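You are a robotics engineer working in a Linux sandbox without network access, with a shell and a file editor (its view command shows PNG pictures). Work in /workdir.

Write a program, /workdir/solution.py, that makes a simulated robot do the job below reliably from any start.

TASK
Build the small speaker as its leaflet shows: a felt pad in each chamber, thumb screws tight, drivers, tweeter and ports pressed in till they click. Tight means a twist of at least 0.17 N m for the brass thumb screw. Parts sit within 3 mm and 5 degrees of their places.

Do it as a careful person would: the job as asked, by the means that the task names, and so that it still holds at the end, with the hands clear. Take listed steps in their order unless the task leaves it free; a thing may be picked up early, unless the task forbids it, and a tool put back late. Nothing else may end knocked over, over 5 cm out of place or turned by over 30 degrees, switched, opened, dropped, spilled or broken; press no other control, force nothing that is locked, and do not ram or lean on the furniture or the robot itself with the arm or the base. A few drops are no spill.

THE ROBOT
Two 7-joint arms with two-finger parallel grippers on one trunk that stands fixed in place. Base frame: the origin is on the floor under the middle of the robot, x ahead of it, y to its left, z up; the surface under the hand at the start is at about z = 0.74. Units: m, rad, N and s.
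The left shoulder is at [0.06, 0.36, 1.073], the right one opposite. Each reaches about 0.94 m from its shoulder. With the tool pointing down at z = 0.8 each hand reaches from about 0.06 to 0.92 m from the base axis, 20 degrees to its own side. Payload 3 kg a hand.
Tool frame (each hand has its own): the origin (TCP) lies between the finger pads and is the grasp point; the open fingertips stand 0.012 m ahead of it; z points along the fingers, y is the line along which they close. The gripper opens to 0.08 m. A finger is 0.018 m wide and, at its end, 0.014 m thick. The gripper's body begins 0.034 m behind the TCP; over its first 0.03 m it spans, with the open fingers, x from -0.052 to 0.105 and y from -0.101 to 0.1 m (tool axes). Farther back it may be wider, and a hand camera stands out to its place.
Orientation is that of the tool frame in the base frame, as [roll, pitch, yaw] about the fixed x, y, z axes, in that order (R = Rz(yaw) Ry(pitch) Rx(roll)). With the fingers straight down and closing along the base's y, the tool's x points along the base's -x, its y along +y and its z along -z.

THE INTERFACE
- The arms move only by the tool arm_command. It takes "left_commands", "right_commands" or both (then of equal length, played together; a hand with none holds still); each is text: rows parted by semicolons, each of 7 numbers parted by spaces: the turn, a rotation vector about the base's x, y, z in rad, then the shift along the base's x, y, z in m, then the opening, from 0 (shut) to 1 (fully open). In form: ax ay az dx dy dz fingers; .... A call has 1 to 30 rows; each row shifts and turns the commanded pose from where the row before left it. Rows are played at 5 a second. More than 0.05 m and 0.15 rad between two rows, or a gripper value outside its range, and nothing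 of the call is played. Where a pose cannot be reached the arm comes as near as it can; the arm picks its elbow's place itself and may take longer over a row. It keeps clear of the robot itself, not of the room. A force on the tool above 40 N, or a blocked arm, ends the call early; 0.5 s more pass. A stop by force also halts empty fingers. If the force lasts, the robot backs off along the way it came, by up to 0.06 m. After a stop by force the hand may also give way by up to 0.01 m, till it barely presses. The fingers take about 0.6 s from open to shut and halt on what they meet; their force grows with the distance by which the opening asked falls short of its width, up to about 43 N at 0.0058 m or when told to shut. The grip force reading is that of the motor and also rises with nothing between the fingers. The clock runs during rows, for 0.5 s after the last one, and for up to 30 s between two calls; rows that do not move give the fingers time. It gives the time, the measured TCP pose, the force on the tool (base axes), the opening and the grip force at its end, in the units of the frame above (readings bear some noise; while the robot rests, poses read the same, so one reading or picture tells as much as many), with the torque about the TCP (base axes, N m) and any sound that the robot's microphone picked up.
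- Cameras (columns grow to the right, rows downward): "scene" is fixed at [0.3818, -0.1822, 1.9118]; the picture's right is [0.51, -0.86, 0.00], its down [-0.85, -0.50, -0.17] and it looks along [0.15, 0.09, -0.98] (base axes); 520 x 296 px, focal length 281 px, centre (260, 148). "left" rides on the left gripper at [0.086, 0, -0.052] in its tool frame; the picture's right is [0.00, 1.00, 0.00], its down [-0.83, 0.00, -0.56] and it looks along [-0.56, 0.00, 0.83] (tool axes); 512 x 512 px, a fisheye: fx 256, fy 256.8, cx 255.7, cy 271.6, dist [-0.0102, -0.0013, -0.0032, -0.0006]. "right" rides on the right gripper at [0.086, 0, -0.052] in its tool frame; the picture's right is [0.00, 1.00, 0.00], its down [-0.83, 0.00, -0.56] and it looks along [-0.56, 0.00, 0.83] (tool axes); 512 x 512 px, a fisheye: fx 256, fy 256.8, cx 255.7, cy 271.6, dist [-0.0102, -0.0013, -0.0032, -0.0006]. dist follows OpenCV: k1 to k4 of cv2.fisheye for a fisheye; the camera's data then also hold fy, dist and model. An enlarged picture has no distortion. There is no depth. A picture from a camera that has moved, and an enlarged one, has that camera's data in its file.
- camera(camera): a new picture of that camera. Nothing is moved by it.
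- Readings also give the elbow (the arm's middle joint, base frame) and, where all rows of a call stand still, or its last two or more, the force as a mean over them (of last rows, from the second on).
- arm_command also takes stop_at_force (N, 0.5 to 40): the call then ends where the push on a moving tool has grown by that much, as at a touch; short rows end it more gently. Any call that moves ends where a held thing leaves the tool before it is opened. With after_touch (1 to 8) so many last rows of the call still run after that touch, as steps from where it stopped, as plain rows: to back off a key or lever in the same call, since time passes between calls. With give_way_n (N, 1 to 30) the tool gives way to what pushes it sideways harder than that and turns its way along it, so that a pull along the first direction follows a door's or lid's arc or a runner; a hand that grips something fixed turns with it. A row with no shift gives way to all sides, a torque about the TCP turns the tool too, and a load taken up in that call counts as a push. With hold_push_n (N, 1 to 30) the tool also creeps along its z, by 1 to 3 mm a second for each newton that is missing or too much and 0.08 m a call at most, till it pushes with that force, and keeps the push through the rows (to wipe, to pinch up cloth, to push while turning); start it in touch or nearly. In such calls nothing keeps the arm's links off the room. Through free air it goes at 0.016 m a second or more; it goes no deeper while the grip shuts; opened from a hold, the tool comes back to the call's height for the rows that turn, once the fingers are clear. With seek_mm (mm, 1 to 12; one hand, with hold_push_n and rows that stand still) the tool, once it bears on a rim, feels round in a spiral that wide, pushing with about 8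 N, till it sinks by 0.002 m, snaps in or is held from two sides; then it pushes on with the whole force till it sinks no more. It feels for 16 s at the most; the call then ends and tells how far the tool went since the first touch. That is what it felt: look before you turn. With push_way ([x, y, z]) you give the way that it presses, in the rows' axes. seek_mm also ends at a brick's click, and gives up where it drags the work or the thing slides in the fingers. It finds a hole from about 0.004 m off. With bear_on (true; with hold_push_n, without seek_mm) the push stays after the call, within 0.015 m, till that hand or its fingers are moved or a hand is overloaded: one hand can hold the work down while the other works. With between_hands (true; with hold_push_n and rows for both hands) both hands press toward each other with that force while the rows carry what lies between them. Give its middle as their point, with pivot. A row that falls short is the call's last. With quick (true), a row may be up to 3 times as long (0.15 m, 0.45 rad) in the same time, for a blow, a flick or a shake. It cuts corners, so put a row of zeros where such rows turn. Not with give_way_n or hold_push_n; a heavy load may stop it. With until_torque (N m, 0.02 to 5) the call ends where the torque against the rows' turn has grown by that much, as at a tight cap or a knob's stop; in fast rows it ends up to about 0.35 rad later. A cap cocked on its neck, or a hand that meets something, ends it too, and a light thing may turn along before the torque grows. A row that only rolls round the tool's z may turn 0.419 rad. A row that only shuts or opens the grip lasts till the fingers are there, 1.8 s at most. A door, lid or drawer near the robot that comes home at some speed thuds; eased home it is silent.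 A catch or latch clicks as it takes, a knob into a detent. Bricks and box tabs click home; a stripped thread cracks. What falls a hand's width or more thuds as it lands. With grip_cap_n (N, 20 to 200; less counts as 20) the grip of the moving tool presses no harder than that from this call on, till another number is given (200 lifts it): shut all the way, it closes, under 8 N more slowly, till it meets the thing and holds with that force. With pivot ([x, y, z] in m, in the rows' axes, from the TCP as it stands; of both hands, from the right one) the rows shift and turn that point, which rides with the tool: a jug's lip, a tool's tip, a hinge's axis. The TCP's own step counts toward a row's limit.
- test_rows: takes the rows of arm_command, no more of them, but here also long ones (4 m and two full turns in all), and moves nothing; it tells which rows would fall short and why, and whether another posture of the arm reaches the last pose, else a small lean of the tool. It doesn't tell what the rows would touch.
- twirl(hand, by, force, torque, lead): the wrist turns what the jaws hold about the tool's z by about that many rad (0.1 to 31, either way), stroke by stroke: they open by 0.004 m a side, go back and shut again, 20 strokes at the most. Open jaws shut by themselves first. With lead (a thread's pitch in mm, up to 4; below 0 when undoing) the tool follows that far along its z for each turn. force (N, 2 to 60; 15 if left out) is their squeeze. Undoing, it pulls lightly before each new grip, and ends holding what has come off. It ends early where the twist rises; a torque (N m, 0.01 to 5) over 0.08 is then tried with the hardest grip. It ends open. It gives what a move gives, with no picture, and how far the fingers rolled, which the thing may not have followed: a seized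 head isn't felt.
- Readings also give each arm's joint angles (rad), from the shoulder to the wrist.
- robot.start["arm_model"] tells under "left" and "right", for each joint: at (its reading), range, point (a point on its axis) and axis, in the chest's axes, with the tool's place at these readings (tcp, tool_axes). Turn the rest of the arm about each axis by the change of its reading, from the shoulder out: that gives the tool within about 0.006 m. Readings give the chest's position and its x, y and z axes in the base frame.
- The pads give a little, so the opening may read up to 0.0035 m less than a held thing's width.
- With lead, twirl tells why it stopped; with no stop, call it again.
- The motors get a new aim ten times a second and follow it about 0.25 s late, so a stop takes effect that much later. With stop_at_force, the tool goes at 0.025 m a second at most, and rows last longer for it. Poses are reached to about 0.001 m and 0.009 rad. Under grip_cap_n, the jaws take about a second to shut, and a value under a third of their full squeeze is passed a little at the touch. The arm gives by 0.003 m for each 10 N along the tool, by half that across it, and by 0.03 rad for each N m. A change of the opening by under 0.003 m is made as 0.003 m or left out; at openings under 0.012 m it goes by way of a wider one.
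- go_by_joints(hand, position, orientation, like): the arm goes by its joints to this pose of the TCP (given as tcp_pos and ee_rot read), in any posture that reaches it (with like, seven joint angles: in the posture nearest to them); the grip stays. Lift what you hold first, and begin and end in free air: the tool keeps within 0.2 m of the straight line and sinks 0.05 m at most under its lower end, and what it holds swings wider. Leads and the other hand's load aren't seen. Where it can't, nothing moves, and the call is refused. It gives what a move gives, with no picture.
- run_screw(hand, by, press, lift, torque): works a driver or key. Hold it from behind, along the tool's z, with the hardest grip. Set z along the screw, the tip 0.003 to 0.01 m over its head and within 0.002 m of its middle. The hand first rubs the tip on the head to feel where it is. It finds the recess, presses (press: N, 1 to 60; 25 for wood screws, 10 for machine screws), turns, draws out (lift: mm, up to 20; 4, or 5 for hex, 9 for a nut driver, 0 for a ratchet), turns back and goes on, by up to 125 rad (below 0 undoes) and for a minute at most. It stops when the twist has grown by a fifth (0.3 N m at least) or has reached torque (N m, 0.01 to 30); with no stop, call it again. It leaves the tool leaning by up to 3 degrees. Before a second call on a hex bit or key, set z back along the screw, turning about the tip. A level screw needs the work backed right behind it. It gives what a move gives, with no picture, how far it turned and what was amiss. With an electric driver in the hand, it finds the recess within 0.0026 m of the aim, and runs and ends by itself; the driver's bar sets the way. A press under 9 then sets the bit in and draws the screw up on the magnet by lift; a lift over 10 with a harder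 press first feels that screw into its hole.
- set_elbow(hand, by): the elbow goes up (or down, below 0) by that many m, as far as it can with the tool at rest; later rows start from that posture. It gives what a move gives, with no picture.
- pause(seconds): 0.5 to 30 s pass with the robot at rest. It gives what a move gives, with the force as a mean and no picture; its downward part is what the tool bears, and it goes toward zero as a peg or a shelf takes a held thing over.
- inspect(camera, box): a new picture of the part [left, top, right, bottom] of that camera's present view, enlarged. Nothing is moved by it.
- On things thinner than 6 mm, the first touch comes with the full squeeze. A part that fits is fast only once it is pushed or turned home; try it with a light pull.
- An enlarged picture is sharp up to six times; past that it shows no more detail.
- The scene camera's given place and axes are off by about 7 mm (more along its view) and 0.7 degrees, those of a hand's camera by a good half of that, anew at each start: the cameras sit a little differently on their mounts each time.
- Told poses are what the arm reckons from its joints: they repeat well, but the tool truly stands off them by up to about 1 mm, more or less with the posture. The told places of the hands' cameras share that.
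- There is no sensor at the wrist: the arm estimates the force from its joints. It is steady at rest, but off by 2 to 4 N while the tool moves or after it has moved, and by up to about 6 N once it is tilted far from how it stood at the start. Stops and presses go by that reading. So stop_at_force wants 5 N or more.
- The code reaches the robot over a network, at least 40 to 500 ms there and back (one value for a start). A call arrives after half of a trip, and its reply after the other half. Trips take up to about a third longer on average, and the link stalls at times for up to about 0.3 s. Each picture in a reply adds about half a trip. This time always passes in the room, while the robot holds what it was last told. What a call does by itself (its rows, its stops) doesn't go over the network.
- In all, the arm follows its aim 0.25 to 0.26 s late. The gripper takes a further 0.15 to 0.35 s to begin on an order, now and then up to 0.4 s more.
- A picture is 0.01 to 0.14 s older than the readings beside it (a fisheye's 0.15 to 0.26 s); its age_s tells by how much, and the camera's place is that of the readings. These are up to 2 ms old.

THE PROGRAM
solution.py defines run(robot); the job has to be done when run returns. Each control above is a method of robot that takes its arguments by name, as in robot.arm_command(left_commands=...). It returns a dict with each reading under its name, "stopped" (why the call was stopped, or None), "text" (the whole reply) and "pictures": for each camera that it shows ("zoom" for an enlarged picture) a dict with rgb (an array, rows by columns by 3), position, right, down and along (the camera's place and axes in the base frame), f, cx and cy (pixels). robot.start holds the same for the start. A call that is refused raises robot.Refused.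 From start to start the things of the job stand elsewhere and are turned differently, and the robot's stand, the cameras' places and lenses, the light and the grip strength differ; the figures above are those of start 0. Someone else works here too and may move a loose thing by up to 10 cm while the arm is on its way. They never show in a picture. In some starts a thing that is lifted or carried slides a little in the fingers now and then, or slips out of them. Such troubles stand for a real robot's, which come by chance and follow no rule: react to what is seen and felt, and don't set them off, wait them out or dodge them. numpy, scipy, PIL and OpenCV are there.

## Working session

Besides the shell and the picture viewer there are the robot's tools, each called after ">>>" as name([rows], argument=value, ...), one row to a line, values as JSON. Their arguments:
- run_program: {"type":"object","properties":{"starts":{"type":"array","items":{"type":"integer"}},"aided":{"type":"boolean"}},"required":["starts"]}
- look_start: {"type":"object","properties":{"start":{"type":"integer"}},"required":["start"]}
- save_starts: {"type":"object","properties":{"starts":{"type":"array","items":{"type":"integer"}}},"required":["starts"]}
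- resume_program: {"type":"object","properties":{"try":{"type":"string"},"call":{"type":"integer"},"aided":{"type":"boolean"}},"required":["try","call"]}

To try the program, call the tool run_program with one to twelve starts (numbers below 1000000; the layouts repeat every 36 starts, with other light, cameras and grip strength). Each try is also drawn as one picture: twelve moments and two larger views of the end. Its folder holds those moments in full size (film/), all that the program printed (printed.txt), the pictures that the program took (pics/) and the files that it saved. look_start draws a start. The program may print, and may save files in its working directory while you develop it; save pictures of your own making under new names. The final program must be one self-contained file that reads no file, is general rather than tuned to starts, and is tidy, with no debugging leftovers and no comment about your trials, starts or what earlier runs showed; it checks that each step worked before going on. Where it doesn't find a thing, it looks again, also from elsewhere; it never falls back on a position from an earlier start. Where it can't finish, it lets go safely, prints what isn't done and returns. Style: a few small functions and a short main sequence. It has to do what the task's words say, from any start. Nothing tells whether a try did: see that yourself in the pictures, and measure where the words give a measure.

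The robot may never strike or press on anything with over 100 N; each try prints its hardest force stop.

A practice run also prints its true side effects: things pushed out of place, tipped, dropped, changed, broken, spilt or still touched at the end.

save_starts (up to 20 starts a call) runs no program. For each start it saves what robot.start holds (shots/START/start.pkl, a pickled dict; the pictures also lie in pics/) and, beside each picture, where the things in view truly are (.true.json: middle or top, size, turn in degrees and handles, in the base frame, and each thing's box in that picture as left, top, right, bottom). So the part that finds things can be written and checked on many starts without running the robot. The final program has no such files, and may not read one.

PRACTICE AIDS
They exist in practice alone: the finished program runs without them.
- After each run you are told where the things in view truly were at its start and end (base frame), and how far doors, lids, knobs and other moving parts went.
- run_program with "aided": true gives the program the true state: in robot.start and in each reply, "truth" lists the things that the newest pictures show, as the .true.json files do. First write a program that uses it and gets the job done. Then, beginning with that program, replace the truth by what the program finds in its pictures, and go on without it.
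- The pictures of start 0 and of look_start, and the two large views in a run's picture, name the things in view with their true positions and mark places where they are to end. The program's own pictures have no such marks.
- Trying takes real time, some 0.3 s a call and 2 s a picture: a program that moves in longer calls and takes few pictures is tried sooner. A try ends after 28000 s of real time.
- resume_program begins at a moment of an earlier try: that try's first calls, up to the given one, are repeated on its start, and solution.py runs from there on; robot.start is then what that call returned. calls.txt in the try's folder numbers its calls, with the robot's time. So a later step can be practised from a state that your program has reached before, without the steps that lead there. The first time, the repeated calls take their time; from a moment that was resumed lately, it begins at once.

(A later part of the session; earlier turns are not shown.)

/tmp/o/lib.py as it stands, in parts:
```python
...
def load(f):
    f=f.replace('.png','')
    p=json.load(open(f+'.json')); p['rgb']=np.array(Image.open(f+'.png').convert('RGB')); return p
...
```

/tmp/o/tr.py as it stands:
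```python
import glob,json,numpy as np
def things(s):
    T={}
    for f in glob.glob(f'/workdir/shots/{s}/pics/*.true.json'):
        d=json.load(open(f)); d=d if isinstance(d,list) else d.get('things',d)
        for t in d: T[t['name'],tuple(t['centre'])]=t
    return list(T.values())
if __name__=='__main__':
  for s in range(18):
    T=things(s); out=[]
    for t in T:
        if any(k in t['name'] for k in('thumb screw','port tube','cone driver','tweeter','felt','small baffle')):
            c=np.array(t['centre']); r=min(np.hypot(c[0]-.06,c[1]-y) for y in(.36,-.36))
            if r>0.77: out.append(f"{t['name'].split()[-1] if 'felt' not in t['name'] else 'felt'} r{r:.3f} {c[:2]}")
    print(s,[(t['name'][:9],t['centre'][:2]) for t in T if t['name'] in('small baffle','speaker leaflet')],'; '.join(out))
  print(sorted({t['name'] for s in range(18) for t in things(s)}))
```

```bash
cd /workdir; cat lq.sh lg.sh; ls runs | tail -15; W=260 ./lq.sh 029 19 | grep -n "=====" | head -30; W=260 ./lq.sh 029 19 | tail -60
```

```text
#!/bin/sh
# quiet log: without plain moves
/workdir/lg.sh "$@" | grep -v "^  #[0-9]* a[0-9]* [^{[]*\[[^]]*\] F\[[^]]*\] w[0-9.]* q7 [-0-9.]* *$" | grep -v "^> check_load\|^< sight\|^> free_h\|^> insert\|^    \|^< grasp" | sed 's/ turned \[[^]]*\]//; s/true tilt/tt/'
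#!/bin/sh
# lg.sh run start [from [to]] : compact log
sed 's/ || .*//' /workdir/runs/$1_start$2/log.txt | grep -v "^ *[~^]\|^  File\|camera \(left\|right\)$\|inspect \(left\|right\)$" | sed "s/'//g; s/stop_at_force/saf/g; s/arm_c/a/" | awk -v a="${3:-0}" -v b="${4:-99999}" '{ if (match($0,/^  #[0-9]+/)) n=substr($0,4,RLENGTH-3)+0; if (n>=a && n<=b) print }' | cut -c1-${W:-260}
026_start46
027_start46
028_start12
029_start18
029_start19
029_start20
029_start21
029_start22
029_start23
029_start24
029_start25
029_start26
029_start27
029_start28
029_start29
10:> fetch ===== brace (2 to go) after call 34
27:> fetch ===== brace (1 to go) after call 60
44:> fetch ===== felt pad (3 to go) after call 86
57:> fetch ===== felt pad (2 to go) after call 106
69:> fetch ===== felt pad (1 to go) after call 125
81:> fetch ===== baffle (1 to go) after call 146
98:> fetch ===== thumb screw (4 to go) after call 174
123:> fetch ===== thumb screw (3 to go) after call 218
149:> fetch ===== thumb screw (2 to go) after call 260
175:> fetch ===== thumb screw (1 to go) after call 302
185:> fetch ===== thumb screw (1 to go) after call 320
192:> fetch ===== thumb screw (1 to go) after call 333
199:> fetch ===== thumb screw (1 to go) after call 346
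216:> fetch ===== thumb screw (1 to go) after call 418
229:> fetch ===== thumb screw (1 to go) after call 464
248:> fetch ===== thumb screw (1 to go) after call 558
> survey 
< search 8s thumb screw 0.56 [0.605 0.184 0.855] t2 | 0.47 [ 0.356 -0.05   0.787] t37 | 0.42 [ 0.39  -0.263  0.784] t66 | 0.37 [ 0.738 -0.223  0.762] t170 | 0.34 [0.525 0.179 0.854] t0 | -0.71 [0.531 0.567 0.754] t69
< search 3s thumb screw 0.50 [0.524 0.18  0.84 ] t180 | 0.44 [0.606 0.185 0.854] t0 | 0.12 [ 0.623 -0.074  0.854] t0 | 0.00 [ 0.743 -0.     0.773] t90 | -0.37 [ 0.742 -0.007  0.776] t0 | -0.54 [ 0.702 -0.002  0.762] t180
< search 1s thumb screw 0.50 [ 0.34  -0.055  0.796] t147
< search 1s thumb screw 0.44 [ 0.405 -0.262  0.74 ] t180
< search 1s thumb screw 0.58 [ 0.738 -0.222  0.765] t180
< search 2s thumb screw 0.87 [0.606 0.185 0.854] t0 | 0.46 [0.523 0.179 0.854] t0 | 0.05 [ 0.619 -0.068  0.851] t90 | -0.29 [ 0.683 -0.135  0.84 ] t0
< locate 30s [0.6061 0.1845 0.8542] yaw 0.0 tilt 0 
< plan 1s left final True w 0.022 lean 0 cam 180
  fit pick thumb screw merit 0.50 moved [1.5 0.8 0. ] 
  #413 a10 t1511.4 L p[0.6049,0.1829,0.854] F[-0.2,1.7,0.5] w0.0416 q7 0.635 {saf: 8} 
  #415 a12 t1514.1 L p[0.6045,0.1837,0.8539] F[-1.4,1.7,0.1] w0.0208 q7 0.635 {saf: 5.5} [stopped in row 3 (left hand): TOUCH]
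  #416 a2 t1516.0 L p[0.6045,0.1837,0.8539] F[-0.9,4.2,-2.9] w0.0208 q7 0.635 {saf: 8} 
!! fetch: the thumb screw is stuck
> fetch ===== thumb screw (1 to go) after call 418
< search 2s thumb screw 0.53 [0.523 0.179 0.854] t0 | 0.40 [0.605 0.185 0.854] t0 | 0.11 [ 0.623 -0.075  0.854] t0 | -0.06 [0.749 0.002 0.776] t69 | -0.51 [ 0.705 -0.003  0.762] t180
> survey 
< search 8s thumb screw 0.47 [ 0.39  -0.265  0.784] t55 | 0.44 [0.519 0.175 0.854] t69 | 0.40 [ 0.337 -0.06   0.787] t51 | 0.31 [ 0.737 -0.222  0.765] t180 | 0.18 [0.606 0.185 0.854] t0 | -0.02 [0.504 0.593 0.75 ] t90
< search 1s thumb screw 0.47 [ 0.391 -0.262  0.794] t146
< search 2s thumb screw 0.72 [0.6   0.185 0.854] t69 | 0.45 [0.523 0.179 0.854] t0 | 0.04 [ 0.619 -0.069  0.851] t90 | -0.32 [ 0.692 -0.139  0.829] t131
< locate 20s [0.6   0.185 0.854] yaw 179.8 tilt 69 
< plan 0s left final True w 0.022 lean 30 cam 158
  fit pick thumb screw merit 0.38 moved [-2.2  1.5  0. ] 
  #459 a10 t1620.6 L p[0.6002,0.1834,0.8613] F[-0.5,-0.6,2.2] w0.0418 q7 1.36 {saf: 8} 
  #461 a12 t1623.9 L p[0.6005,0.1837,0.8615] F[-0.6,0.6,2.3] w0.0208 q7 1.356 {saf: 5.5} [stopped in row 3 (left hand): TOUCH]
  #462 a2 t1625.1 L p[0.6005,0.1836,0.8616] F[-1.6,3.6,2.1] w0.0208 q7 1.347 {saf: 8} 
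!! fetch: the thumb screw is stuck
> fetch ===== thumb screw (1 to go) after call 464
< search 1s thumb screw 0.50 [0.525 0.179 0.84 ] t180 | 0.14 [0.605 0.185 0.854] t0
< search 1s thumb screw 0.59 [ 0.342 -0.051  0.804] t47
< search 1s thumb screw 0.57 [ 0.738 -0.222  0.765] t180
> survey 
< search 8s thumb screw 0.48 [ 0.387 -0.26   0.786] t53 | 0.43 [0.524 0.178 0.854] t0 | 0.40 [ 0.336 -0.059  0.787] t45 | 0.36 [ 0.738 -0.223  0.762] t173 | 0.06 [0.605 0.184 0.854] t0 | -0.02 [0.504 0.593 0.75 ] t90
< search 1s thumb screw 0.50 [ 0.392 -0.263  0.796] t148
< search 4s thumb screw 0.54 [0.606 0.185 0.854] t0 | 0.53 [0.524 0.179 0.854] t0 | 0.05 [ 0.62  -0.068  0.851] t90 | -0.55 [ 0.688 -0.14   0.827] t90
< search 1s thumb screw 0.46 [ 0.356 -0.057  0.74 ] t180
< search 1s thumb screw 0.57 [ 0.738 -0.222  0.765] t180
> survey 
> go_by_joints right [-0.641 -0.578  0.625  2.684  0.396  0.983 -0.323] -> [-0.1496 -0.3862  0.1342  2.6249  0.0643  0.901  -0.0646]
  #542 go_by t1829.9 R p[0.4583,-0.3653,1.0156] F[0.9,-0.5,-0.5] w0.0251 q7 -0.063  
< search 9s thumb screw 0.51 [0.519 0.175 0.854] t69 | 0.51 [ 0.387 -0.259  0.787] t53 | 0.42 [ 0.338 -0.062  0.789] t52 | 0.37 [ 0.738 -0.222  0.762] t175 | 0.02 [0.606 0.184 0.854] t0 | -0.03 [0.504 0.593 0.75 ] t90
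< search 3s thumb screw 0.55 [0.6   0.184 0.854] t69 | 0.44 [0.523 0.18  0.854] t0 | 0.07 [ 0.62  -0.068  0.851] t90 | -0.33 [ 0.691 -0.146  0.829] t129
< locate 46s [0.5999 0.1837 0.854 ] yaw -179.9 tilt 69 
< plan 1s left final False w 0.022 lean 21 cam 17
  fit pick thumb screw merit 0.15 moved [-5.8 -0.7  0. ] 
!! fetch: the thumb screw is no longer there
> fetch ===== thumb screw (1 to go) after call 558
< search 3s thumb screw 0.55 [0.523 0.179 0.854] t0 | 0.16 [0.604 0.184 0.856] t7 | 0.07 [ 0.623 -0.075  0.854] t0 | -0.98 [0.545 0.391 0.781] t69
< search 1s thumb screw 0.57 [ 0.393 -0.259  0.803] t49
< search 1s thumb screw 0.59 [ 0.342 -0.052  0.804] t47
< search 1s thumb screw 0.56 [ 0.738 -0.222  0.765] t180
> survey 
< search 11s thumb screw 0.50 [ 0.388 -0.259  0.788] t54 | 0.45 [0.524 0.178 0.854] t0 | 0.40 [ 0.336 -0.06   0.789] t54 | 0.36 [ 0.737 -0.222  0.763] t173 | -0.02 [0.504 0.593 0.75 ] t90 | -0.10 [0.508 0.07  0.851] t90
< search 1s thumb screw 0.57 [ 0.393 -0.264  0.804] t50
< search 2s thumb screw 0.50 [0.523 0.18  0.854] t0 | 0.43 [0.606 0.185 0.854] t0 | 0.05 [ 0.62  -0.068  0.851] t90 | -0.53 [ 0.689 -0.14   0.827] t90
< search 1s thumb screw 0.60 [ 0.342 -0.059  0.805] t49
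< locate 33s [ 0.342  -0.0594  0.8053] yaw -166.4 tilt 49 
< plan 1s right final True w 0.022 lean 19 cam -126
  fit pick thumb screw merit 0.69 moved [ -9.3 -14.8   0. ] 
!! fetch: the thumb screw is no longer there
```

```bash
cd /workdir; cat src/b_view.py src/c_fit.py
```

```text
# ---------------------------------------------------------------- pictures

def lookup(image, uv):
    uv = uv.astype(np.float32)
    return cv2.remap(image, uv[..., 0].copy(), uv[..., 1].copy(), cv2.INTER_LINEAR)


class Camera:
    """What is learnt about one hand camera: how it sits on its mount, how far its arm's readings are off, and the table's tint."""

    def __init__(self):
        self.mount, self.offset, self.wood = np.zeros(6), np.zeros(3), np.zeros(3, np.float32)


class View:
    """One picture. clear is 1 where nothing is known to be in the way."""

    def __init__(self, picture, camera):
        u, _, vt = np.linalg.svd(np.c_[picture['right'], picture['down'], picture['along']])
        self.camera, self.told = camera, frame(picture['position'], u @ vt)
        self.focal = np.array([picture['f'], picture.get('fy', picture['f'])])
        self.centre, self.lens = np.array([picture['cx'], picture['cy']]), picture.get('dist')
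        rgb = cv2.GaussianBlur(picture['rgb'].astype(np.float32), (0, 0), 0.7)
        r, g, b = np.log(cv2.split(rgb + 6))
        self.tint = np.dstack([r - b, g - (r + b) / 2, (r + g + b) / 3])  # warmth, green, light
        self.glare = (rgb[..., :2].min(2) > 246).astype(np.float32)
        self.shade = {'light': rgb.mean(2), 'warmth': 100 * (r - b)}
        self.clear = np.zeros(r.shape, np.float32)
        self.clear[3:-3, 3:-3] = 1
        if self.lens is not None:
            self.clear *= cv2.circle(0 * self.clear, tuple(self.centre.astype(int).tolist()), 266, 1, -1)
        self.settle()

    def settle(self):
        self.T = shifted(self.told, self.camera.offset) @ frame(self.camera.mount[:3], self.camera.mount[3:])
        self.eye = self.T[:3, 3]

    def project(self, points):
        c = (np.asarray(points) - self.eye) @ self.T[:3, :3]
        if self.lens is None:
            return c[..., :2] / np.maximum(c[..., 2:], 1e-3) * self.focal + self.centre
        r = np.maximum(np.hypot(c[..., 0], c[..., 1]), 1e-9)
        off = np.arctan2(r, c[..., 2])
        bent = off * np.polyval([*self.lens[::-1], 1], np.minimum(off, 1.5) ** 2)
        return c[..., :2] * (bent / r)[..., None] * self.focal + self.centre

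    def normals(self, edges):
        """The ways across the edges in the picture."""
        return unit(self.project(edges[:, :3] + 1e-3 * edges[:, 3:6]) - self.project(edges[:, :3]))[:, ::-1] * [-1, 1]

    def sample(self, image, points):
        return lookup(image, self.project(points))

    def without(self, *bodies):
        """This view with the given convex bodies (clouds of points) blotted out."""
        other = copy(self)
        other.clear = self.clear.copy()
        for points in bodies:
            points = points[unit(points - self.eye) @ self.T[:3, 2] > 0.05]
            if len(points):
                hull = cv2.convexHull(self.project(points).round().astype(np.int32))
                cv2.drawContours(cv2.fillConvexPoly(other.clear, hull, 0), [hull], 0, 0, 3)
        return other

    def signs(self, points, blur=0):
        """How much the points look like each stuff, from -1 to 1, and whether they are in sight."""
        uv = self.project(points)
        warmth, green, light = cv2.split(lookup(self.tint, uv) - self.camera.wood)
        clear = (lookup(self.clear, uv) > 0.99).astype(np.float32)
        if blur:
            light -= cv2.GaussianBlur(light * clear, (0, 0), blur) / (cv2.GaussianBlur(clear, (0, 0), blur) + 1e-6)
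        elif clear.any():
            light -= np.percentile(light[clear > 0], 70)
        grey = np.minimum(-warmth / 0.08 - 2.5, light / 0.2 + 5)
        signs = {'grey': grey, 'black': np.maximum(grey, (-light - 2 * warmth - 0.85) / 0.3),
                 'brass': np.maximum(np.minimum(green / 0.03 - 2, warmth / 0.05 + 6), np.minimum(light / 0.1 - 4, 0)),
                 'red': np.minimum(-green / 0.02 - 1.5, warmth / 0.05 + 5)}
        sure = clear * (1 - lookup(self.glare, uv))
        return {stuff: np.clip(sign, -1, 1) * sure for stuff, sign in signs.items()}, clear

    def worth(self, points):
        """Near, steep views are worth most."""
        ray = self.eye - points
        return np.maximum(ray[..., 2], 0) / (ray ** 2).sum(-1)


def best_views(views, point, n=3):
    """The n views that show the surroundings of the point best."""
    patch = grid(frame(point), 0.02, 0.01)
    sight = [v.sample(v.clear, patch).mean() for v in views]
    ranked = sorted((-v.worth(point) * s, i) for i, (v, s) in enumerate(zip(views, sight)) if s > 0.5)
    return [views[i] for _, i in ranked[:n]]


def peaks(score, n, apart):
    """Row and column of the n highest peaks."""
    tops = np.argwhere((score >= cv2.dilate(score, np.ones((2 * apart + 1,) * 2))) & (score > 0))
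    return sorted(map(tuple, tops), key=lambda i: -score[i])[:n]


# ---------------------------------------------------------------- flat things, by their edges
# An edge model has one row for each point: its place, the way the edge runs, the way to its bright
# side (zero if either side may be), and the normal of a face that must be in sight for it to show.

RED = np.eye(12)[8]  # added to a row, it asks for a red surface there instead of an edge


def line(a, b, bright=(0, 0, 0), face=UP, step=0.004):
    run = np.subtract(b, a)
    n = max(2, int(np.linalg.norm(run) / step))
    return np.c_[a + np.outer((np.arange(n) + 0.5) / n, run), np.tile(np.r_[unit(run), bright, face], (n, 1))]


def ring(x, y, z, radius, bright=1, n=None):
    """bright is 1 for a bright outside and -1 for a bright inside."""
    out = circle(0, 1, n or 12 + 4 * int(radius / 0.004))
    return np.c_[out * radius + [x, y, z], np.cross(UP, out), bright * out, np.tile(UP, (len(out), 1))]


def oblong(hx, hy, z, bright, cut=0.003, wall=0, step=0.004):
    """wall is -1 for the edge of a wall that faces inward."""
    sides = []
    for out, h, half in ((X, hx, Y * (hy - cut)), (Y, hy, X * (hx - cut))):
        for way in (out, -out):
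            middle = way * h + UP * z
            sides.append(line(middle - half, middle + half, way * bright, way * wall if wall else UP, step))
    return np.vstack(sides)


def turned(edges, T):
    return np.c_[at(T, edges[:, :3]), (edges[:, 3:].reshape(-1, 3) @ T[:3, :3].T).reshape(-1, 9)]


def edge_hits(view, edges, reach, shade):
    """Looks for each edge within reach: which are in sight, which are found, where, their normals, and how many face the view."""
    points, run, bright, face = np.split(edges, 4, axis=1)
    uv, normal = view.project(points), view.normals(edges)
    across = np.cross(run, unit(view.eye - points))
    across = np.where(bright.any(1)[:, None], bright, unit(across))
    scale = (normal * (view.project(points + 1e-3 * across) - uv)).sum(1) * 1e3
    normal *= np.sign(scale)[:, None]
    steps = np.linspace(-1, 1, 25)
    s = steps * np.maximum(reach * np.abs(scale), 1.5)[:, None]
    P, d = uv[:, None] + s[..., None] * normal[:, None], 0.7 * normal[:, None]
    rise = lookup(view.shade[shade], P + d) - lookup(view.shade[shade], P - d)
    rise = np.where(bright.any(1)[:, None], rise, np.abs(rise))
    i, k = np.arange(len(uv)), np.argmax(rise * (1 - 0.3 * steps ** 2), 1)
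    weight = np.clip(rise - 0.7 * rise[i, k, None], 0, None) * (np.abs(s - s[i, k, None]) < 2)
    offset = (weight * s).sum(1) / np.maximum(weight.sum(1), 1e-9)
    facing = (face * unit(view.eye - points)).sum(1) > 0.12
    seen = facing & (lookup(view.clear, uv[None])[0] > 0.99)
    return seen, seen & (rise[i, k] > 5) & (k > 0) & (k < 24), uv + offset[:, None] * normal, normal, facing.sum()


def fit_edges(views, edges, place, spread, reach, shade='light', shown=0.6):
    """Fits the numbers x of the pose place(x), each likely within its spread of 0.

    Returns x and the share of the edges in sight that were found where the fit puts them.
    At least the share shown of the edges counts as in sight."""
    x, spread = np.zeros(len(spread)), np.array(spread)
    if not views:
        return x, 0
    for reach in np.geomspace(reach, 0.0015, 4):
        placed = turned(edges, place(x))
        hits = [edge_hits(v, placed, reach, shade) for v in views]

        def misses(x):
            points = at(place(x), edges[:, :3])
            return np.concatenate([((v.project(points[ok]) - uv[ok]) * n[ok]).sum(1) for v, (_, ok, uv, n, _) in zip(views, hits)])

        soft = max(0.4, reach * 300)
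        x = least_squares(lambda x: np.r_[soft * np.arctan(misses(x) / soft), 0.3 * x / spread], x, x_scale=spread, max_nfev=12).x
    return x, (np.abs(misses(x)) < 1).sum() / max(sum(hit[0].sum() for hit in hits), shown * hits[0][4], 20)


def sweep(views, edges, plane, half, yaws, shade, step=0.002):
    """The poses on a level plane where the edges match the views best."""
    r = int(np.hypot(*edges[:, :2].T).max() / step) + 1
    points = grid(plane, np.add(half, r * step), step)
    evidence, total = np.zeros(points.shape), 1e-6
    for view in views:
        image, (signs, clear) = view.sample(view.shade[shade], points), view.signs(points)
        slope = np.dstack([cv2.Sobel(image, -1, 1, 0), cv2.Sobel(image, -1, 0, 1)])
        weight = (cv2.erode(clear, np.ones((3, 3))) * view.worth(points))[..., None]
        evidence += weight * np.dstack([slope / (np.linalg.norm(slope, axis=2)[..., None] + 60), signs['red'] + 1])
        total = total + weight
    evidence, points = cv2.GaussianBlur((evidence / total).astype(np.float32), (0, 0), 1), points[r:-r, r:-r]
    best, best_yaw = np.zeros(points.shape[:2], np.float32), 0
    for yaw in yaws:
        placed, stencil = turned(edges, level(0, 0, 0, yaw)), np.zeros((2 * r + 1, 2 * r + 1, 3), np.float32)
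        np.add.at(stencil, tuple((placed[:, 1::-1] / step + r).round().astype(int).T), placed[:, 6:9])
        score = cv2.matchTemplate(evidence, stencil, cv2.TM_CCORR)
        best, best_yaw = np.maximum(score, best), np.where(score > best, yaw, best_yaw)
    return [frame(points[i], plane[:3, :3] @ rot(UP * best_yaw[i])) for i in peaks(best, 5, 5)]


# ---------------------------------------------------------------- round things, by their outlines

def looks(stuff, points, eye, up):
    """How a piece looks from the eye. Polished metal is grey where it mirrors the ceiling, and anything elsewhere."""
    yield stuff, points
    if stuff == 'mirror':
        ray = unit(points - eye)
        normal = unit(points * [1, 1, 0]) if np.ptp(points[:, 2]) else -np.sign(ray * UP)
        slant = (ray * normal).sum(1, keepdims=True)
        if (lit := (slant[:, 0] < 0) & ((ray - 2 * slant * normal) @ up > 0.2)).any():
            yield 'grey', points[lit]


class Patch:
    """What one view shows round a point, as a small picture without distortion. The ground hides what is below it."""
    HALF = 80

    def __init__(self, view, point, half, ground=0):
        T, self.ground = along(point, point - view.eye), [-9, -9, ground]
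        self.signs, _ = view.signs(grid(T, half, half / self.HALF))
        self.eye, self.axes, self.focal = view.eye, T[:3, :3], dist(point, view.eye) * self.HALF / half

    def paint(self, pieces, T):
        """A mask for each stuff of the pieces, which are listed from tail to head."""
        eye = at(inv(T), self.eye)
        labels, stuffs = np.zeros((2 * self.HALF + 1,) * 2, np.uint8), [None]
        for piece in sorted(pieces, key=lambda piece: -abs(piece[1][:, 2].mean() - eye[2])):
            for stuff, points in looks(*piece, eye, T[2, :3]):
                c = (np.maximum(at(T, points), self.ground) - self.eye) @ self.axes
                hull = cv2.convexHull((16 * (c[:, :2] / c[:, 2:] * self.focal + self.HALF)).astype(np.int32))
                stuffs += [stuff] * (stuff not in stuffs)
                cv2.fillConvexPoly(labels, hull, stuffs.index(stuff), shift=4)
        return {stuff: labels == k for k, stuff in enumerate(stuffs) if stuff in self.signs}, labels

    def score(self, pieces, T):
        return sum(self.signs[stuff][mask].sum() for stuff, mask in self.paint(pieces, T)[0].items())

    def tally(self, pieces, T):
        """Pixels that agree with the pose less those that do not (in a band round it, too), those in sight, and all."""
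        masks, labels = self.paint(pieces, T)
        band = (cv2.dilate(labels, np.ones((15, 15))) > 0) & (labels == 0)
        signs = np.concatenate([self.signs[stuff][mask] for stuff, mask in masks.items()])
        spill = np.max([self.signs[stuff][band] for stuff in masks], 0).clip(0)
        return signs.sum() - spill.sum(), np.count_nonzero(signs), len(signs)


class Contours:
    """The edges in a view, blurred by so many pixels; those fainter than given count little."""

    def __init__(self, view, blur, faint):
        tint, self.view, self.faint = cv2.GaussianBlur(view.tint[..., ::2].copy(), (0, 0), blur), view, faint
        self.slopes = np.dstack([cv2.Sobel(tint, -1, 1, 0), cv2.Sobel(tint, -1, 0, 1)]) * view.clear[..., None]

    def match(self, edges, shifts):
        """For each shift of an edge model: how many of its points lie along an edge, and how many are in sight."""
        uv, normal = self.view.project(edges[:, :3] + shifts[:, None]), self.view.normals(edges)
        slope = lookup(self.slopes, uv)
        across, whole = ((slope[..., :2] * normal[:, :1] + slope[..., 2:] * normal[:, 1:]) ** 2).sum(-1), (slope ** 2).sum(-1)
        return ((2 * across - whole) / (whole + self.faint)).sum(1), lookup(self.view.clear, uv).sum(1)


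def trace(views, outline, T):
    """The pose level with T whose outline best follows the edges in the views, and how well it does."""
    shifts = grid(frame(), 0.003, 0.0006).reshape(-1, 3)
    matches = [Contours(view, 0.7, 0.15).match(outline(T, view.eye), shifts) for view in views]
    hits, seen = np.sum(matches + [np.zeros((2, len(shifts)))], 0)
    merits = hits / (seen + 35) - 10 * np.linalg.norm(shifts, axis=1)
    return shifted(T, shifts[merits.argmax()]), merits.max()


def slide(view, outline, T, about):
    """Tries all the ways in which a part at T can have slid between the jaws of the tool at about.

    Returns the pose whose outline best follows the edges in the view, and how well it does."""
    contours, full = Contours(view, 2.5, 0.022), len(outline(T, view.eye))

    def merits(shifts, turn):
        hits, seen = contours.match(outline(nudged(T, np.r_[0, 0, 0, 0, turn, 0], about), view.eye), shifts @ about[:3, :3].T)
        return 1.6 * hits / (seen + 0.3 * full) - 4.9 * np.linalg.norm(shifts[:, ::2], axis=1) - 0.125 * abs(turn)

    shift, turn = -Y * (inv(about) @ T)[1, 3], 0
    for far, aside, wide, n, m in ((0.012, 0.0024, 0.73, 25, 29), (0.0015, 0.0008, 0.05, 10, 7)):
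        steps, turns = np.linspace(-far, far, n), turn + np.linspace(-wide, wide, m)
        shifts = shift + np.array(list(product(steps, np.linspace(-aside, aside, 5), steps)))
        table = np.array([merits(shifts, turn) for turn in turns])
        i, j = np.unravel_index(table.argmax(), table.shape)
        turn, shift = turns[i], shifts[j]
    return nudged(T, np.r_[shift, 0, turn, 0], about), table.max()


def climb(score, steps):
    """Pattern search for the numbers with the best score; the steps are halved after each round."""
    x = np.zeros(len(steps))
    best = score(x)
    for size in 0.5 ** np.arange(4):
        moves = [sign * size * step for step in np.diag(steps) if step.any() for sign in (1, -1)]
        for _ in range(12):
            start = x
            for move in moves:
                if (tried := score(x + move)) > best:
                    x, best = x + move, tried
            if x is start:
                break
    return x
```

```bash
cd /workdir; W=220 ./lg.sh 029 19 260 350 | grep -v "^  #[0-9]* a[0-9]* [^{[]*\[[^]]*\] F\[[^]]*\] w[0-9.]* q7 [-0-9.]* *$" | head -70; ls runs/029_start19 | head -30; cat lib.py | head -70
```

```text
  #260 twirl t1003.3 L p[0.6241,-0.0797,0.8572] F[0.1,2.4,1.5] w0.0327 q7 -0.52 {by: 31,force: 60,torque: 0.22,lead: 0.8} [fingers rolled: 3.211,strokes: 4,stopped: the twist at the wrist rose to the torque asked for]
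< finished 2s True
> fetch ===== thumb screw (2 to go) after call 260
> go_by_joints right [-0.965 -0.342  1.103  2.63   0.468  0.726 -0.246] -> [ 0.0582 -0.104   0.0615  2.5787  0.0103  0.6668  0.1118]
  #265 go_by t1018.2 R p[0.4906,-0.3072,0.9611] F[-0.8,-1.7,0.2] w0.0251 q7 -0.073  
  #266 go_by t1020.0 R p[0.4968,-0.3075,0.938] F[-0.7,0.3,-1.6] w0.0251 q7 0.101  
< search 2s thumb screw 1.01 [ 0.5   -0.331  0.75 ] t90 | 0.53 [ 0.389 -0.261  0.74 ] t180
< locate 4s [ 0.5    -0.331   0.7505] yaw -3.4 tilt 90 
< plan 1s right final False w 0.005 lean 0 cam 142 meet [0.44  0.02  0.872] giver lean 45 cam -90 taker lean 45 cam 90
  fit pick thumb screw merit 0.95 moved [ 2.4 -0.1  0. ] turned [-0.   0.   1.1] 
  #274 a10 t1036.9 R p[0.4787,-0.3146,0.7543] F[-0.7,0.5,-1.4] w0.0251 q7 0.815 {saf: 8} 
< grasp 0s held [-0.0269  0.0003  0.0039] z [-1.     0.001  0.002]
  #276 a12 t1041.5 R p[0.4784,-0.3145,0.7838] F[-1.8,-0.9,-2.3] w0.003 q7 0.806 {saf: 15} 
> hand_over 
> go_by_joints right [-0.014  0.206  0.171  2.651  0.105  0.281  0.536] -> [0.2013 0.2027 0.0172 2.646  0.3332 0.2862 0.2814]
  #278 go_by t1046.2 R p[0.4745,-0.2764,0.8154] F[-2.0,0.2,-3.1] w0.003 q7 0.281  
< slide 4s merit 0.40 moved [-1.  -3.1  5.7] turned 24
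< check_load 4s False held [-0.0269  0.0003  0.0039] z [-1.     0.001  0.002] 
  #283 a8 t1065.5 L p[0.4383,0.0197,0.8749] F[3.7,2.6,2.2] w0.0416 q7 -2.402 {saf: 8} 
< grasp 0s held [ 0.0017 -0.0005  0.0027] z [ 0.005  0.002 -1.   ]
> insert 
< sight 0s True [0.5766 0.0504 0.8402] yaw 91.8 tilt 0 
< slide 2s merit 0.85 moved [-0.5  3.3 -1.2] turned 1
< check_load 2s True held [0.0012 0.0028 0.0015] z [-0.012  0.002 -1.   ] 
  #294 a8 t1092.0 L p[0.532,0.1797,0.8613] F[-0.1,0.3,0.7] w0.0205 q7 1.325 {saf: 8} [stopped in row 8 (left hand): TOUCH]
< lower 0s True part [0.5303 0.181  0.8598] target [0.5315 0.1801 0.859 ]
> finished [0.131 0.041 0.019]
< sight 0s True [0.5763 0.0502 0.8402] yaw 92.0 tilt 0 
  fit hover thumb screw merit 0.95 moved [ 0.3  1.5 -0. ] turned [0. 0. 0.] 
  #300 a8 t1100.1 L p[0.5295,0.1783,0.8609] F[-0.7,1.0,0.0] w0.0335 q7 1.293 {saf: 8} 
  #301 twirl t1168.9 L p[0.5283,0.1794,0.858] F[-1.2,-0.3,0.4] w0.0327 q7 -3.634 {by: 31,force: 60,torque: 0.22,lead: 0.8} [fingers rolled: 21.118,strokes: 7]
  #302 twirl t1241.1 L p[0.5247,0.179,0.8556] F[-0.9,0.6,1.2] w0.0335 q7 -1.857 {by: 31,force: 60,torque: 0.22,lead: 0.8} [fingers rolled: 14.416,strokes: 7,stopped: the twist at the wrist rose to the torque asked for]
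< finished 0s True
> fetch ===== thumb screw (1 to go) after call 302
> go_by_joints right [-0.897 -0.951  0.353  2.185  0.295  1.868 -0.599] -> [-0.2388 -0.8105  0.0773  2.2424  0.0566  1.7082 -0.1771]
  #305 go_by t1250.6 R p[0.325,-0.3978,1.2941] F[-2.4,0.0,-1.4] w0.0251 q7 -0.37  
  #306 go_by t1252.0 R p[0.3451,-0.3891,1.2774] F[0.2,0.2,-1.8] w0.0251 q7 -0.178  
< search 2s thumb screw 1.03 [ 0.738 -0.223  0.765] t180
< locate 5s [ 0.7378 -0.2226  0.7652] yaw 180.0 tilt 180 
< plan 1s right final False w 0.005 lean 0 cam -180 meet [0.42  0.08  0.925] giver lean 90 cam 180 taker lean 90 cam -180
  fit pick thumb screw merit 0.73 moved [0.8 1.5 0. ] turned [0. 0. 0.] 
  #317 a10 t1279.5 R p[0.7388,-0.2221,0.7959] F[-1.3,-0.2,0.0] w0.0251 q7 0.353 {saf: 8} 
!! grasp: the grip on the thumb screw failed
> free_hands 
> fetch ===== thumb screw (1 to go) after call 320
< search 1s thumb screw 0.88 [ 0.738 -0.222  0.765] t180
< locate 3s [ 0.7378 -0.2222  0.7652] yaw 180.0 tilt 180 
< plan 3s right final False w 0.005 lean 0 cam -150 meet [0.42  0.32  0.925] giver lean 90 cam 180 taker lean 90 cam -0
  fit pick thumb screw merit 0.68 moved [0. 0. 0.] turned [0. 0. 0.] 
  #330 a10 t1306.5 R p[0.7386,-0.222,0.7956] F[-0.1,-0.9,-2.5] w0.0251 q7 -0.119 {saf: 8} 
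!! grasp: the grip on the thumb screw failed
> free_hands 
> fetch ===== thumb screw (1 to go) after call 333
< search 1s thumb screw 0.74 [ 0.738 -0.222  0.765] t180
< locate 3s [ 0.7384 -0.2222  0.7652] yaw 180.0 tilt 180 
< plan 1s right final False w 0.005 lean 0 cam -135 meet [0.42  0.32  0.925] giver lean 90 cam 180 taker lean 90 cam -0
  fit pick thumb screw merit 0.67 moved [-0.8  0.   0. ] turned [0. 0. 0.] 
  #343 a10 t1331.9 R p[0.7396,-0.2215,0.7949] F[-0.7,-0.8,-2.0] w0.0251 q7 -0.351 {saf: 8} 
!! grasp: the grip on the thumb screw failed
> free_hands 
> fetch ===== thumb screw (1 to go) after call 346
calls.txt
film
film.png
log.txt
pics
printed.txt
solution.py
state_106.pkl
state_125.pkl
state_146.pkl
state_174.pkl
state_218.pkl
state_260.pkl
state_302.pkl
state_320.pkl
state_333.pkl
state_34.pkl
state_346.pkl
state_418.pkl
state_464.pkl
state_558.pkl
state_60.pkl
state_624.pkl
state_86.pkl
truths.pkl
import glob,json,pickle,sys,os,warnings
from PIL import Image
for f in sorted(glob.glob('/workdir/src/[a-w]_*.py')): exec(compile(open(f).read(),f,'exec'))
np.set_printoptions(precision=4, suppress=True, linewidth=220)
def load(f):
    f=f.replace('.png','')
    p=json.load(open(f+'.json')); p['rgb']=np.array(Image.open(f+'.png').convert('RGB')); return p
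def show(T):
    return f"{T[:3,3].round(4)} yaw {np.degrees(heading(T[:3,0])):.2f} z {T[:3,2].round(3)}"
def tile(ims,cols,out='m.png'):
    w=max(i.shape[1] for i in ims);h=max(i.shape[0] for i in ims)
    W=np.zeros((h*((len(ims)+cols-1)//cols),w*cols,3),np.uint8)
    for k,i in enumerate(ims):
        if i.ndim==2: i=np.dstack([i]*3)
        W[h*(k//cols):h*(k//cols)+i.shape[0],w*(k%cols):w*(k%cols)+i.shape[1]]=np.clip(i,0,255)
    Image.fromarray(W).save(out)
def crop(v,rgb,point,half,n=100):
    "upright crop + function that maps 3d points into it"
    T=along(point,point-v.eye); im=cv2.remap(rgb,*[a.astype(np.float32).copy() for a in np.moveaxis(v.project(grid(T,half,half/n)),-1,0)],cv2.INTER_CUBIC)
    f=dist(point,v.eye)*n/half
    def to(P):
        c=(P-v.eye)@T[:3,:3]; return c[:,:2]/c[:,2:]*f+n
    return im,to

import re
class Run:
    "views and bench of a logged run, by call number"
    def __init__(s,run,start):
        s.d=f'/workdir/runs/{run:03d}_start{start}/' ; s.log=open(s.d+'log.txt').read().split('\n')
        fs=[f for f in sorted(glob.glob(s.d+'pics/*.png'),key=lambda f:int(os.path.basename(f).split('_')[0])) if not os.path.basename(f).startswith('000_')]
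        s.calls=[];op={'left':.08,'right':.08};P={}
        for l in s.log:
            m=re.match(r'  #(\d+) (camera|inspect) (\w+)',l)
            if m: s.calls.append((int(m[1]),m[2],m[3],op[m[3]]))
            for h,w in re.findall(r' ([LR]) p\[[^]]*\] F\[[^]]*\] w([\d.]+)',l): op['left' if h=='L' else 'right']=float(w)
        s.files={c[0]:(f,)+c[1:] for c,f in zip(s.calls,fs)}
        s.states=sorted(int(f.split('_')[-1][:-4]) for f in glob.glob(s.d+'state_[0-9]*.pkl'))
        s.at(0)
    def at(s,n):
        k=max([k for k in s.states if k<=n],default=s.states[0] if s.states else 'learn')
        s.st=st=pickle.load(open(s.d+f'state_{k}.pkl','rb'))
        class R: start=st['start']
        s.bench=b=Bench([Arm(R,'left'),Arm(R,'right')])
        K={k.name:k for k in (BRACE,FELT,BAFFLE,SCREW,DRIVER,TWEETER,PORT)}
        d=dict(st['bench']); d['leads']={K[k]:v for k,v in d['leads'].items()}; d['fitted']=[(K[k],x) for k,x in d['fitted']]
        b.__dict__.update(d)
        L=[re.search(r"'\[(.*?)\] yaw (\S+)",l) for l in s.log if l.startswith('> best_found leaflet')][-2:]
        if len(L)==2: b.tall=[x for m in L for x in easel(level(*np.array(m[1].split(),float)[:2],TABLE,np.radians(float(m[2]))))]
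        for a,(m,w) in zip(b.arms,st['cams']): a.camera.mount,a.camera.wood=m,w
        b.arms[0].camera.offset=st.get('offset',np.zeros(3))
        return b
    def view(s,n):
        f,ctl,side,w=s.files[n]; arm=s.bench.arms[side=='right']; p=load(f); v=View(p,arm.camera)
        if ctl=='camera': v.clear[415:]=0; T=v.told@inv(arm.perch)
        else:
            pos=[l for l in s.log if (m:=re.match(r'  #(\d+) .* [LR] p\[',l)) and int(m[1])<n and f' {side[0].upper()} p[' in l][-1]
            q=np.array(eval(pos.split(' || ')[1])); T=arm.chain.forward(q)[0]; T[:3,3]=v.told[:3,3]-T[:3,:3]@arm.perch[:3,3]
            m=re.search(r'rot(\[[^]]*\])',pos)
            if m: T=frame(eval(re.search(r'p(\[[^]]*\])',pos)[1]),Rotation.from_euler('xyz',eval(m[1])).as_matrix())
        T=shifted(T,arm.camera.offset); v=v.without(*(at(T,piece) for piece in hand(round(w,3))[:6])); v.rgb=p['rgb']; v.tool=T; v.arm=arm
        return v
    def truth(s,n):
        return pickle.load(open(s.d+'truths.pkl','rb'))[n]
def draw(v,pts,k=2,col=(0,255,0),im=None):
    im=cv2.resize(v.rgb,None,fx=k,fy=k,interpolation=cv2.INTER_CUBIC) if im is None else im
    for u in v.project(pts): cv2.circle(im,tuple((k*u+(k-1)/2).round().astype(int).tolist()),1,col,-1)
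    return im
```

```bash
cd /workdir; W=200 ./lq.sh 029 20 174 | head -60; ls shots 2>/dev/null | tr '\n' ' '
```

```text
< search 8s baffle 1.06 [0.742 0.042 0.774] t0 | 0.18 [ 0.748 -0.052  0.752] t0 | 0.02 [0.597 0.005 0.852] t0 | -0.01 [0.625 0.091 0.837] t0 | -0.10 [0.486 0.026 0.852] t0
< locate 9s [0.7424 0.0424 0.774 ] yaw -88.5 tilt 0 
< plan 1s left final True w 0.034 lean 5 cam 1
  fit pick baffle merit 0.98 moved [-0.2 -0.   0.2] 
  #184 a10 t566.9 L p[0.7407,0.0773,0.7748] F[0.3,1.5,-0.4] w0.0456 q7 -2.363 {saf: 8} 
  #186 a12 t571.7 L p[0.7407,0.0777,0.8045] F[-1.0,0.4,-3.8] w0.0338 q7 -2.37 {saf: 15} 
< in_hand 0s merit 0.98 moved [3.3 0.1 0.9] turned 0
< check_load 1s True held [0.0027 0.0331 0.0018] z [ 0.085 -0.    -0.996] 
  #192 a8 t584.6 L p[0.4515,0.009,0.8412] F[1.2,2.2,-1.4] w0.0338 q7 -0.227 {saf: 8} [stopped in row 8 (left hand): TOUCH]
< lower 0s True part [0.4823 0.022  0.8397] target [0.4817 0.0217 0.8401]
> finished [0. 0. 0.]
  fit hover baffle merit 0.92 moved [-0. -0.  0.] 
  #198 a11 t594.8 L p[0.5125,0.0355,0.8527] F[1.9,1.4,0.1] w0.0 q7 -0.253 {saf: 6} [stopped in row 9 (left hand): TOUCH]
  #199 a10 t597.6 L p[0.5125,0.0355,0.8526] F[-0.7,3.2,9.1] w0.0 q7 -0.253 {hold_push_n: 10} 
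< finished 0s True
> fetch ===== thumb screw (4 to go) after call 199
< search 10s thumb screw 0.98 [ 0.71  -0.143  0.75 ] t90 | 0.89 [ 0.494 -0.162  0.75 ] t90 | 0.70 [ 0.943 -0.286  0.75 ] t90 | 0.68 [ 0.58  -0.308  0.75 ] t90 | 0.52 [ 0.457 -0.249  0.794] t64 | 0.42 
< search 1s thumb screw 1.04 [ 0.709 -0.143  0.75 ] t90
< locate 12s [ 0.7094 -0.1431  0.7505] yaw 136.3 tilt 90 
< plan 1s right final False w 0.005 lean 0 cam -19 meet [ 0.64  -0.14   0.872] giver lean 45 cam -119 taker lean 45 cam 61
  fit pick thumb screw merit 0.95 moved [-1.9  1.1  0. ] 
  #211 a10 t642.6 R p[0.734,-0.1537,0.7532] F[0.6,-0.2,1.1] w0.0141 q7 -2.087 {saf: 8} 
  #213 a12 t647.5 R p[0.7337,-0.1533,0.7825] F[0.0,-0.9,0.5] w0.003 q7 -2.094 {saf: 15} 
> hand_over 
> go_by_joints right [-0.293  1.014  0.766  1.494 -0.801  0.965 -2.103] -> [ 0.2571  0.7862  0.0468  1.5926 -0.0081  0.7356 -2.4336]
  #215 go_by t651.1 R p[0.7106,-0.1424,0.7819] F[-0.2,-0.5,0.6] w0.003 q7 -2.264  
  #216 go_by t652.7 R p[0.7292,-0.1521,0.813] F[-1.2,0.4,-0.3] w0.003 q7 -2.414  
> go_by_joints right [ 0.145  0.667  0.162  1.874  0.236  0.426 -2.15 ] -> [ 0.1507  0.6506  0.1613  1.9109  0.3413  0.3866 -2.1515]
  #218 go_by t657.4 R p[0.6918,-0.1545,0.8173] F[-0.1,-0.8,-0.4] w0.003 q7 -2.124  
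> go_by_joints right [ 0.124  0.654  0.188  1.911  0.295  0.38  -2.112] -> [ 0.1322  0.6385  0.1858  1.9435  0.4248  0.3484 -2.1448]
  #220 go_by t660.4 R p[0.6868,-0.1541,0.818] F[0.7,-0.6,0.4] w0.003 q7 -2.093  
> go_by_joints right [ 0.086  0.644  0.232  1.95   0.36   0.33  -2.101] -> [ 0.1128  0.6282  0.2127  1.9719  0.5197  0.3148 -2.1494]
  #222 go_by t663.7 R p[0.6814,-0.154,0.8181] F[2.2,-0.9,0.3] w0.003 q7 -2.128  
< slide 3s merit 0.42 moved [-7.5  2.4  1.3] turned 19
< check_load 3s False held [-0.0267 -0.002   0.0027] z [-1.     0.005 -0.001] 
  #227 a8 t681.9 L p[0.64,-0.1384,0.873] F[0.0,2.0,0.0] w0.0422 q7 -1.869 {saf: 8} 
< slide 2s merit 0.84 moved [-3.2  2.5  0.2] turned 0
< check_load 2s True held [-0.003   0.0024  0.002 ] z [ 0.002  0.001 -1.   ] 
  #238 a8 t707.5 L p[0.5885,0.1068,0.8612] F[-1.7,0.7,2.2] w0.0209 q7 0.89 {saf: 8} [stopped in row 8 (left hand): TOUCH]
< lower 0s True part [0.5905 0.1087 0.8592] target [0.5895 0.1077 0.8589]
> finished [0.131 0.041 0.019]
  fit hover thumb screw merit 0.96 moved [ 0.8  1.1 -0. ] 
  #244 a8 t716.3 L p[0.5882,0.1096,0.8602] F[0.3,0.7,0.5] w0.0338 q7 0.782 {saf: 8} 
  #245 twirl t784.1 L p[0.587,0.1102,0.8581] F[2.6,0.4,0.3] w0.0327 q7 -3.503 {by: 31,force: 60,torque: 0.22,lead: 0.8} [fingers rolled: 20.595,strokes: 7]
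  #246 twirl t859.4 L p[0.5848,0.1123,0.8567] F[0.5,1.3,0.0] w0.0327 q7 -2.642 {by: 31,force: 60,torque: 0.22,lead: 0.8} [fingers rolled: 15.429,strokes: 7,stopped: the twist at the wrist rose to the 
< finished 0s True
> fetch ===== thumb screw (3 to go) after call 246
> go_by_joints right [-0.988 -0.981  0.386  2.182  0.333  1.887 -0.661] -> [-0.219  -0.8599  0.0848  2.2955  0.0649  1.7042 -0.1548]
  #249 go_by t870.4 R p[0.3181,-0.3921,1.2903] F[0.0,-0.1,1.6] w0.0251 q7 -0.377  
  #250 go_by t871.9 R p[0.3335,-0.378,1.267] F[0.2,-0.5,1.5] w0.0251 q7 -0.164  
< search 4s thumb screw 0.98 [ 0.493 -0.163  0.75 ] t90 | 0.63 [ 0.378 -0.17   0.826] t47 | 0.54 [ 0.415 -0.021  0.854] t0 | 0.46 [0.547 0.042 0.844] t24 | 0.45 [ 0.464 -0.249  0.797] t34 | 0.11 [0.52
< locate 6s [ 0.493  -0.1628  0.7505] yaw -0.2 tilt 90 
< plan 10s right final False w 0 lean 0 cam 165
  fit pick thumb screw merit 0.93 moved [ 0.7 -0.4  0. ] 
  #260 a10 t908.2 R p[0.4878,-0.1609,0.7523] F[-1.5,0.7,2.5] w0.03 q7 1.119 {saf: 8} 
  #262 a12 t913.1 R p[0.4877,-0.1606,0.7822] F[-0.3,0.0,1.3] w0.0205 q7 1.061 {saf: 15} 
> lay_down 
  #264 a9 t919.7 R p[0.5604,-0.2195,0.7526] F[-1.2,0.5,2.6] w0.0205 q7 0.0 {saf: 6} [stopped in row 9 (right hand): TOUCH]
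< search 2s thumb screw 1.10 [ 0.579 -0.308  0.75 ] t90 | 0.94 [ 0.566 -0.217  0.75 ] t90 | 0.56 [ 0.474 -0.246  0.824] t36
< locate 4s [ 0.5658 -0.2169  0.7505] yaw 45.0 tilt 90 
0 1 10 11 12 13 14 15 16 17 2 3 4 5 6 7 8 9 
```

```bash
cd /workdir; W=200 ./lq.sh 029 20 | grep -n "0\.94\|NONE\|drag" | head -12; cat t50.py; python3 - <<'E'
import json,glob
import numpy as np
for s in range(18):
    f=glob.glob(f'/workdir/shots/{s}/pics/*scene*.true.json')
    if not f: continue
    d=json.load(open(f[0]))
    L=d if isinstance(d,list) else d.get('things',d)
    out=[]
    for t in L:
        c=t.get('centre') or t.get('middle') or t.get('top')
        if c and c[1]<0.4 and any(k in t['name'] for k in ('screw','port','driver','tweeter','felt')):
            r=min(np.hypot(c[0]-0.06,c[1]-y) for y in (0.36,-0.36))
            if r>0.78: out.append((t['name'][:14],c,round(r,3)))
    print(s,out)
E
```

```text
103:< search 10s thumb screw 0.98 [ 0.71  -0.143  0.75 ] t90 | 0.89 [ 0.494 -0.162  0.75 ] t90 | 0.70 [ 0.943 -0.286  0.75 ] t90 | 0.68 [ 0.58  -0.308  0.75 ] t90 | 0.52 [ 0.457 -0.249  0.794] t64 | 0.42 
145:< search 2s thumb screw 1.10 [ 0.579 -0.308  0.75 ] t90 | 0.94 [ 0.566 -0.217  0.75 ] t90 | 0.56 [ 0.474 -0.246  0.824] t36
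172:< search 1s thumb screw 1.02 [ 0.944 -0.285  0.75 ] t90
173:< locate 4s [ 0.9438 -0.285   0.7505] yaw -90.0 tilt 90 
174:< plan 4s NONE
175:> drag 
176:!! drag: no hand gets to the thumb screw
178:< search 1s thumb screw 0.97 [ 0.944 -0.286  0.75 ] t90
179:< locate 3s [ 0.9441 -0.2856  0.7505] yaw -51.4 tilt 90 
180:< plan 3s NONE
181:> drag 
182:!! drag: no hand gets to the thumb screw
from lib import *
from tr import things
K={'felt pad':FELT,'brass thumb screw':SCREW,'cone driver':DRIVER,'dome tweeter':TWEETER,'port tube':PORT,'small baffle':BAFFLE}
SEATS={k:s for k,s,_ in LEAFLET_STEPS}
def pose(t):
    k=K[t['name']]
    if t['tilt']>45: T=level(*t['centre'],np.radians(t['yaw']+90))@frame(turn=Y*np.radians(t['tilt']))@frame(-k.middle); return shifted(T,UP*(TABLE-at(T,k.points)[:,2].min()))
    return level(*t['centre'],np.radians(t['yaw']))@frame(-k.middle)
def bench_of(s):
    d=[x for x in sorted(glob.glob(f'runs/0[12]*_start{s}')) if glob.glob(x+'/state_[0-9]*.pkl')][-1]
    return Run(int(d[5:8]),s).at(0)
def tell(b,k,T):
    b=copy(b); b.clutter=b.clutter.copy(); b.leads=dict(b.leads); b.leads[k]=[]; b.leads[BRACE]=[]
    if k not in (FELT,): b.leads[BAFFLE]=[]; b.closed=k is not BAFFLE
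    b.clutter[np.linalg.norm(MAP[...,:2]-at(T,k.middle)[:2],axis=2)<min(k.size,.04)+0.018]=False
    t0=time.time()
    if not (w:=plan(b,k,T,SEATS[k])): return 'NONE'
    arm,g,ps=w
    P=T@g.G; hold=at(inv(g.G),k.middle)*1000
    return f"{arm.side[0]} {'final' if g.final else 'pass' if ps else 'rough' if not g.width else 'relay'} lean{np.degrees(angle(P[:3,2],-UP)):.0f} w{arm.chain.stretch(P):.3f}"+(f" jaws{g.jaws} mid{hold.round().astype(int).tolist()} {time.time()-t0:.0f}s" if not g.width else '')
if __name__=='__main__':
  for s in map(int,sys.argv[1:]):
    b=bench_of(s); out=[]
    for t in things(s):
        if t['name'] in K:
            c=np.array(t['centre']); r=min(np.hypot(c[0]-.06,c[1]-y) for y in(.36,-.36)); res=tell(b,K[t['name']],pose(t))
            if r>0.79 or res[2:6] not in ('fina','pass'): out.append(f"{t['name'].split()[-1]} r{r:.3f} yaw{t['yaw']:.0f}: {res}")
    print(s,' | '.join(out),flush=True)
0 [('felt pad', [0.931, 0.337, 0.75], np.float64(0.871)), ('dome tweeter', [0.899, -0.336, 0.753], np.float64(0.839))]
1 [('felt pad', [0.853, 0.384, 0.75], np.float64(0.793)), ('felt pad', [0.866, 0.266, 0.75], np.float64(0.811)), ('port tube', [0.877, -0.416, 0.755], np.float64(0.819))]
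2 []
3 [('port tube', [0.862, -0.214, 0.755], np.float64(0.815))]
4 [('felt pad', [0.895, 0.315, 0.75], np.float64(0.836))]
5 [('brass thumb sc', [0.843, -0.222, 0.751], np.float64(0.795))]
6 [('felt pad', [0.869, 0.345, 0.75], np.float64(0.809)), ('port tube', [0.848, -0.231, 0.755], np.float64(0.798))]
7 [('felt pad', [0.894, 0.338, 0.75], np.float64(0.834))]
8 [('brass thumb sc', [0.882, -0.328, 0.751], np.float64(0.823))]
9 [('felt pad', [0.913, 0.358, 0.75], np.float64(0.853)), ('brass thumb sc', [0.891, -0.369, 0.751], np.float64(0.831)), ('brass thumb sc', [0.83, -0.123, 0.751], np.float64(0.806)), ('cone driver', [0.887, -0.246, 0.762], np.float64(0.835))]
10 [('felt pad', [0.908, 0.222, 0.75], np.float64(0.859)), ('brass thumb sc', [0.857, -0.413, 0.751], np.float64(0.799))]
11 [('port tube', [0.917, -0.223, 0.755], np.float64(0.868))]
12 [('dome tweeter', [0.856, -0.355, 0.753], np.float64(0.796)), ('port tube', [0.938, -0.225, 0.755], np.float64(0.888))]
13 [('felt pad', [0.849, 0.359, 0.75], np.float64(0.789)), ('brass thumb sc', [0.846, -0.396, 0.751], np.float64(0.787)), ('port tube', [0.86, -0.273, 0.755], np.float64(0.805))]
14 [('brass thumb sc', [0.839, -0.218, 0.751], np.float64(0.792))]
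15 [('brass thumb sc', [0.877, -0.285, 0.751], np.float64(0.82))]
16 []
17 [('port tube', [0.854, -0.267, 0.755], np.float64(0.799))]
```

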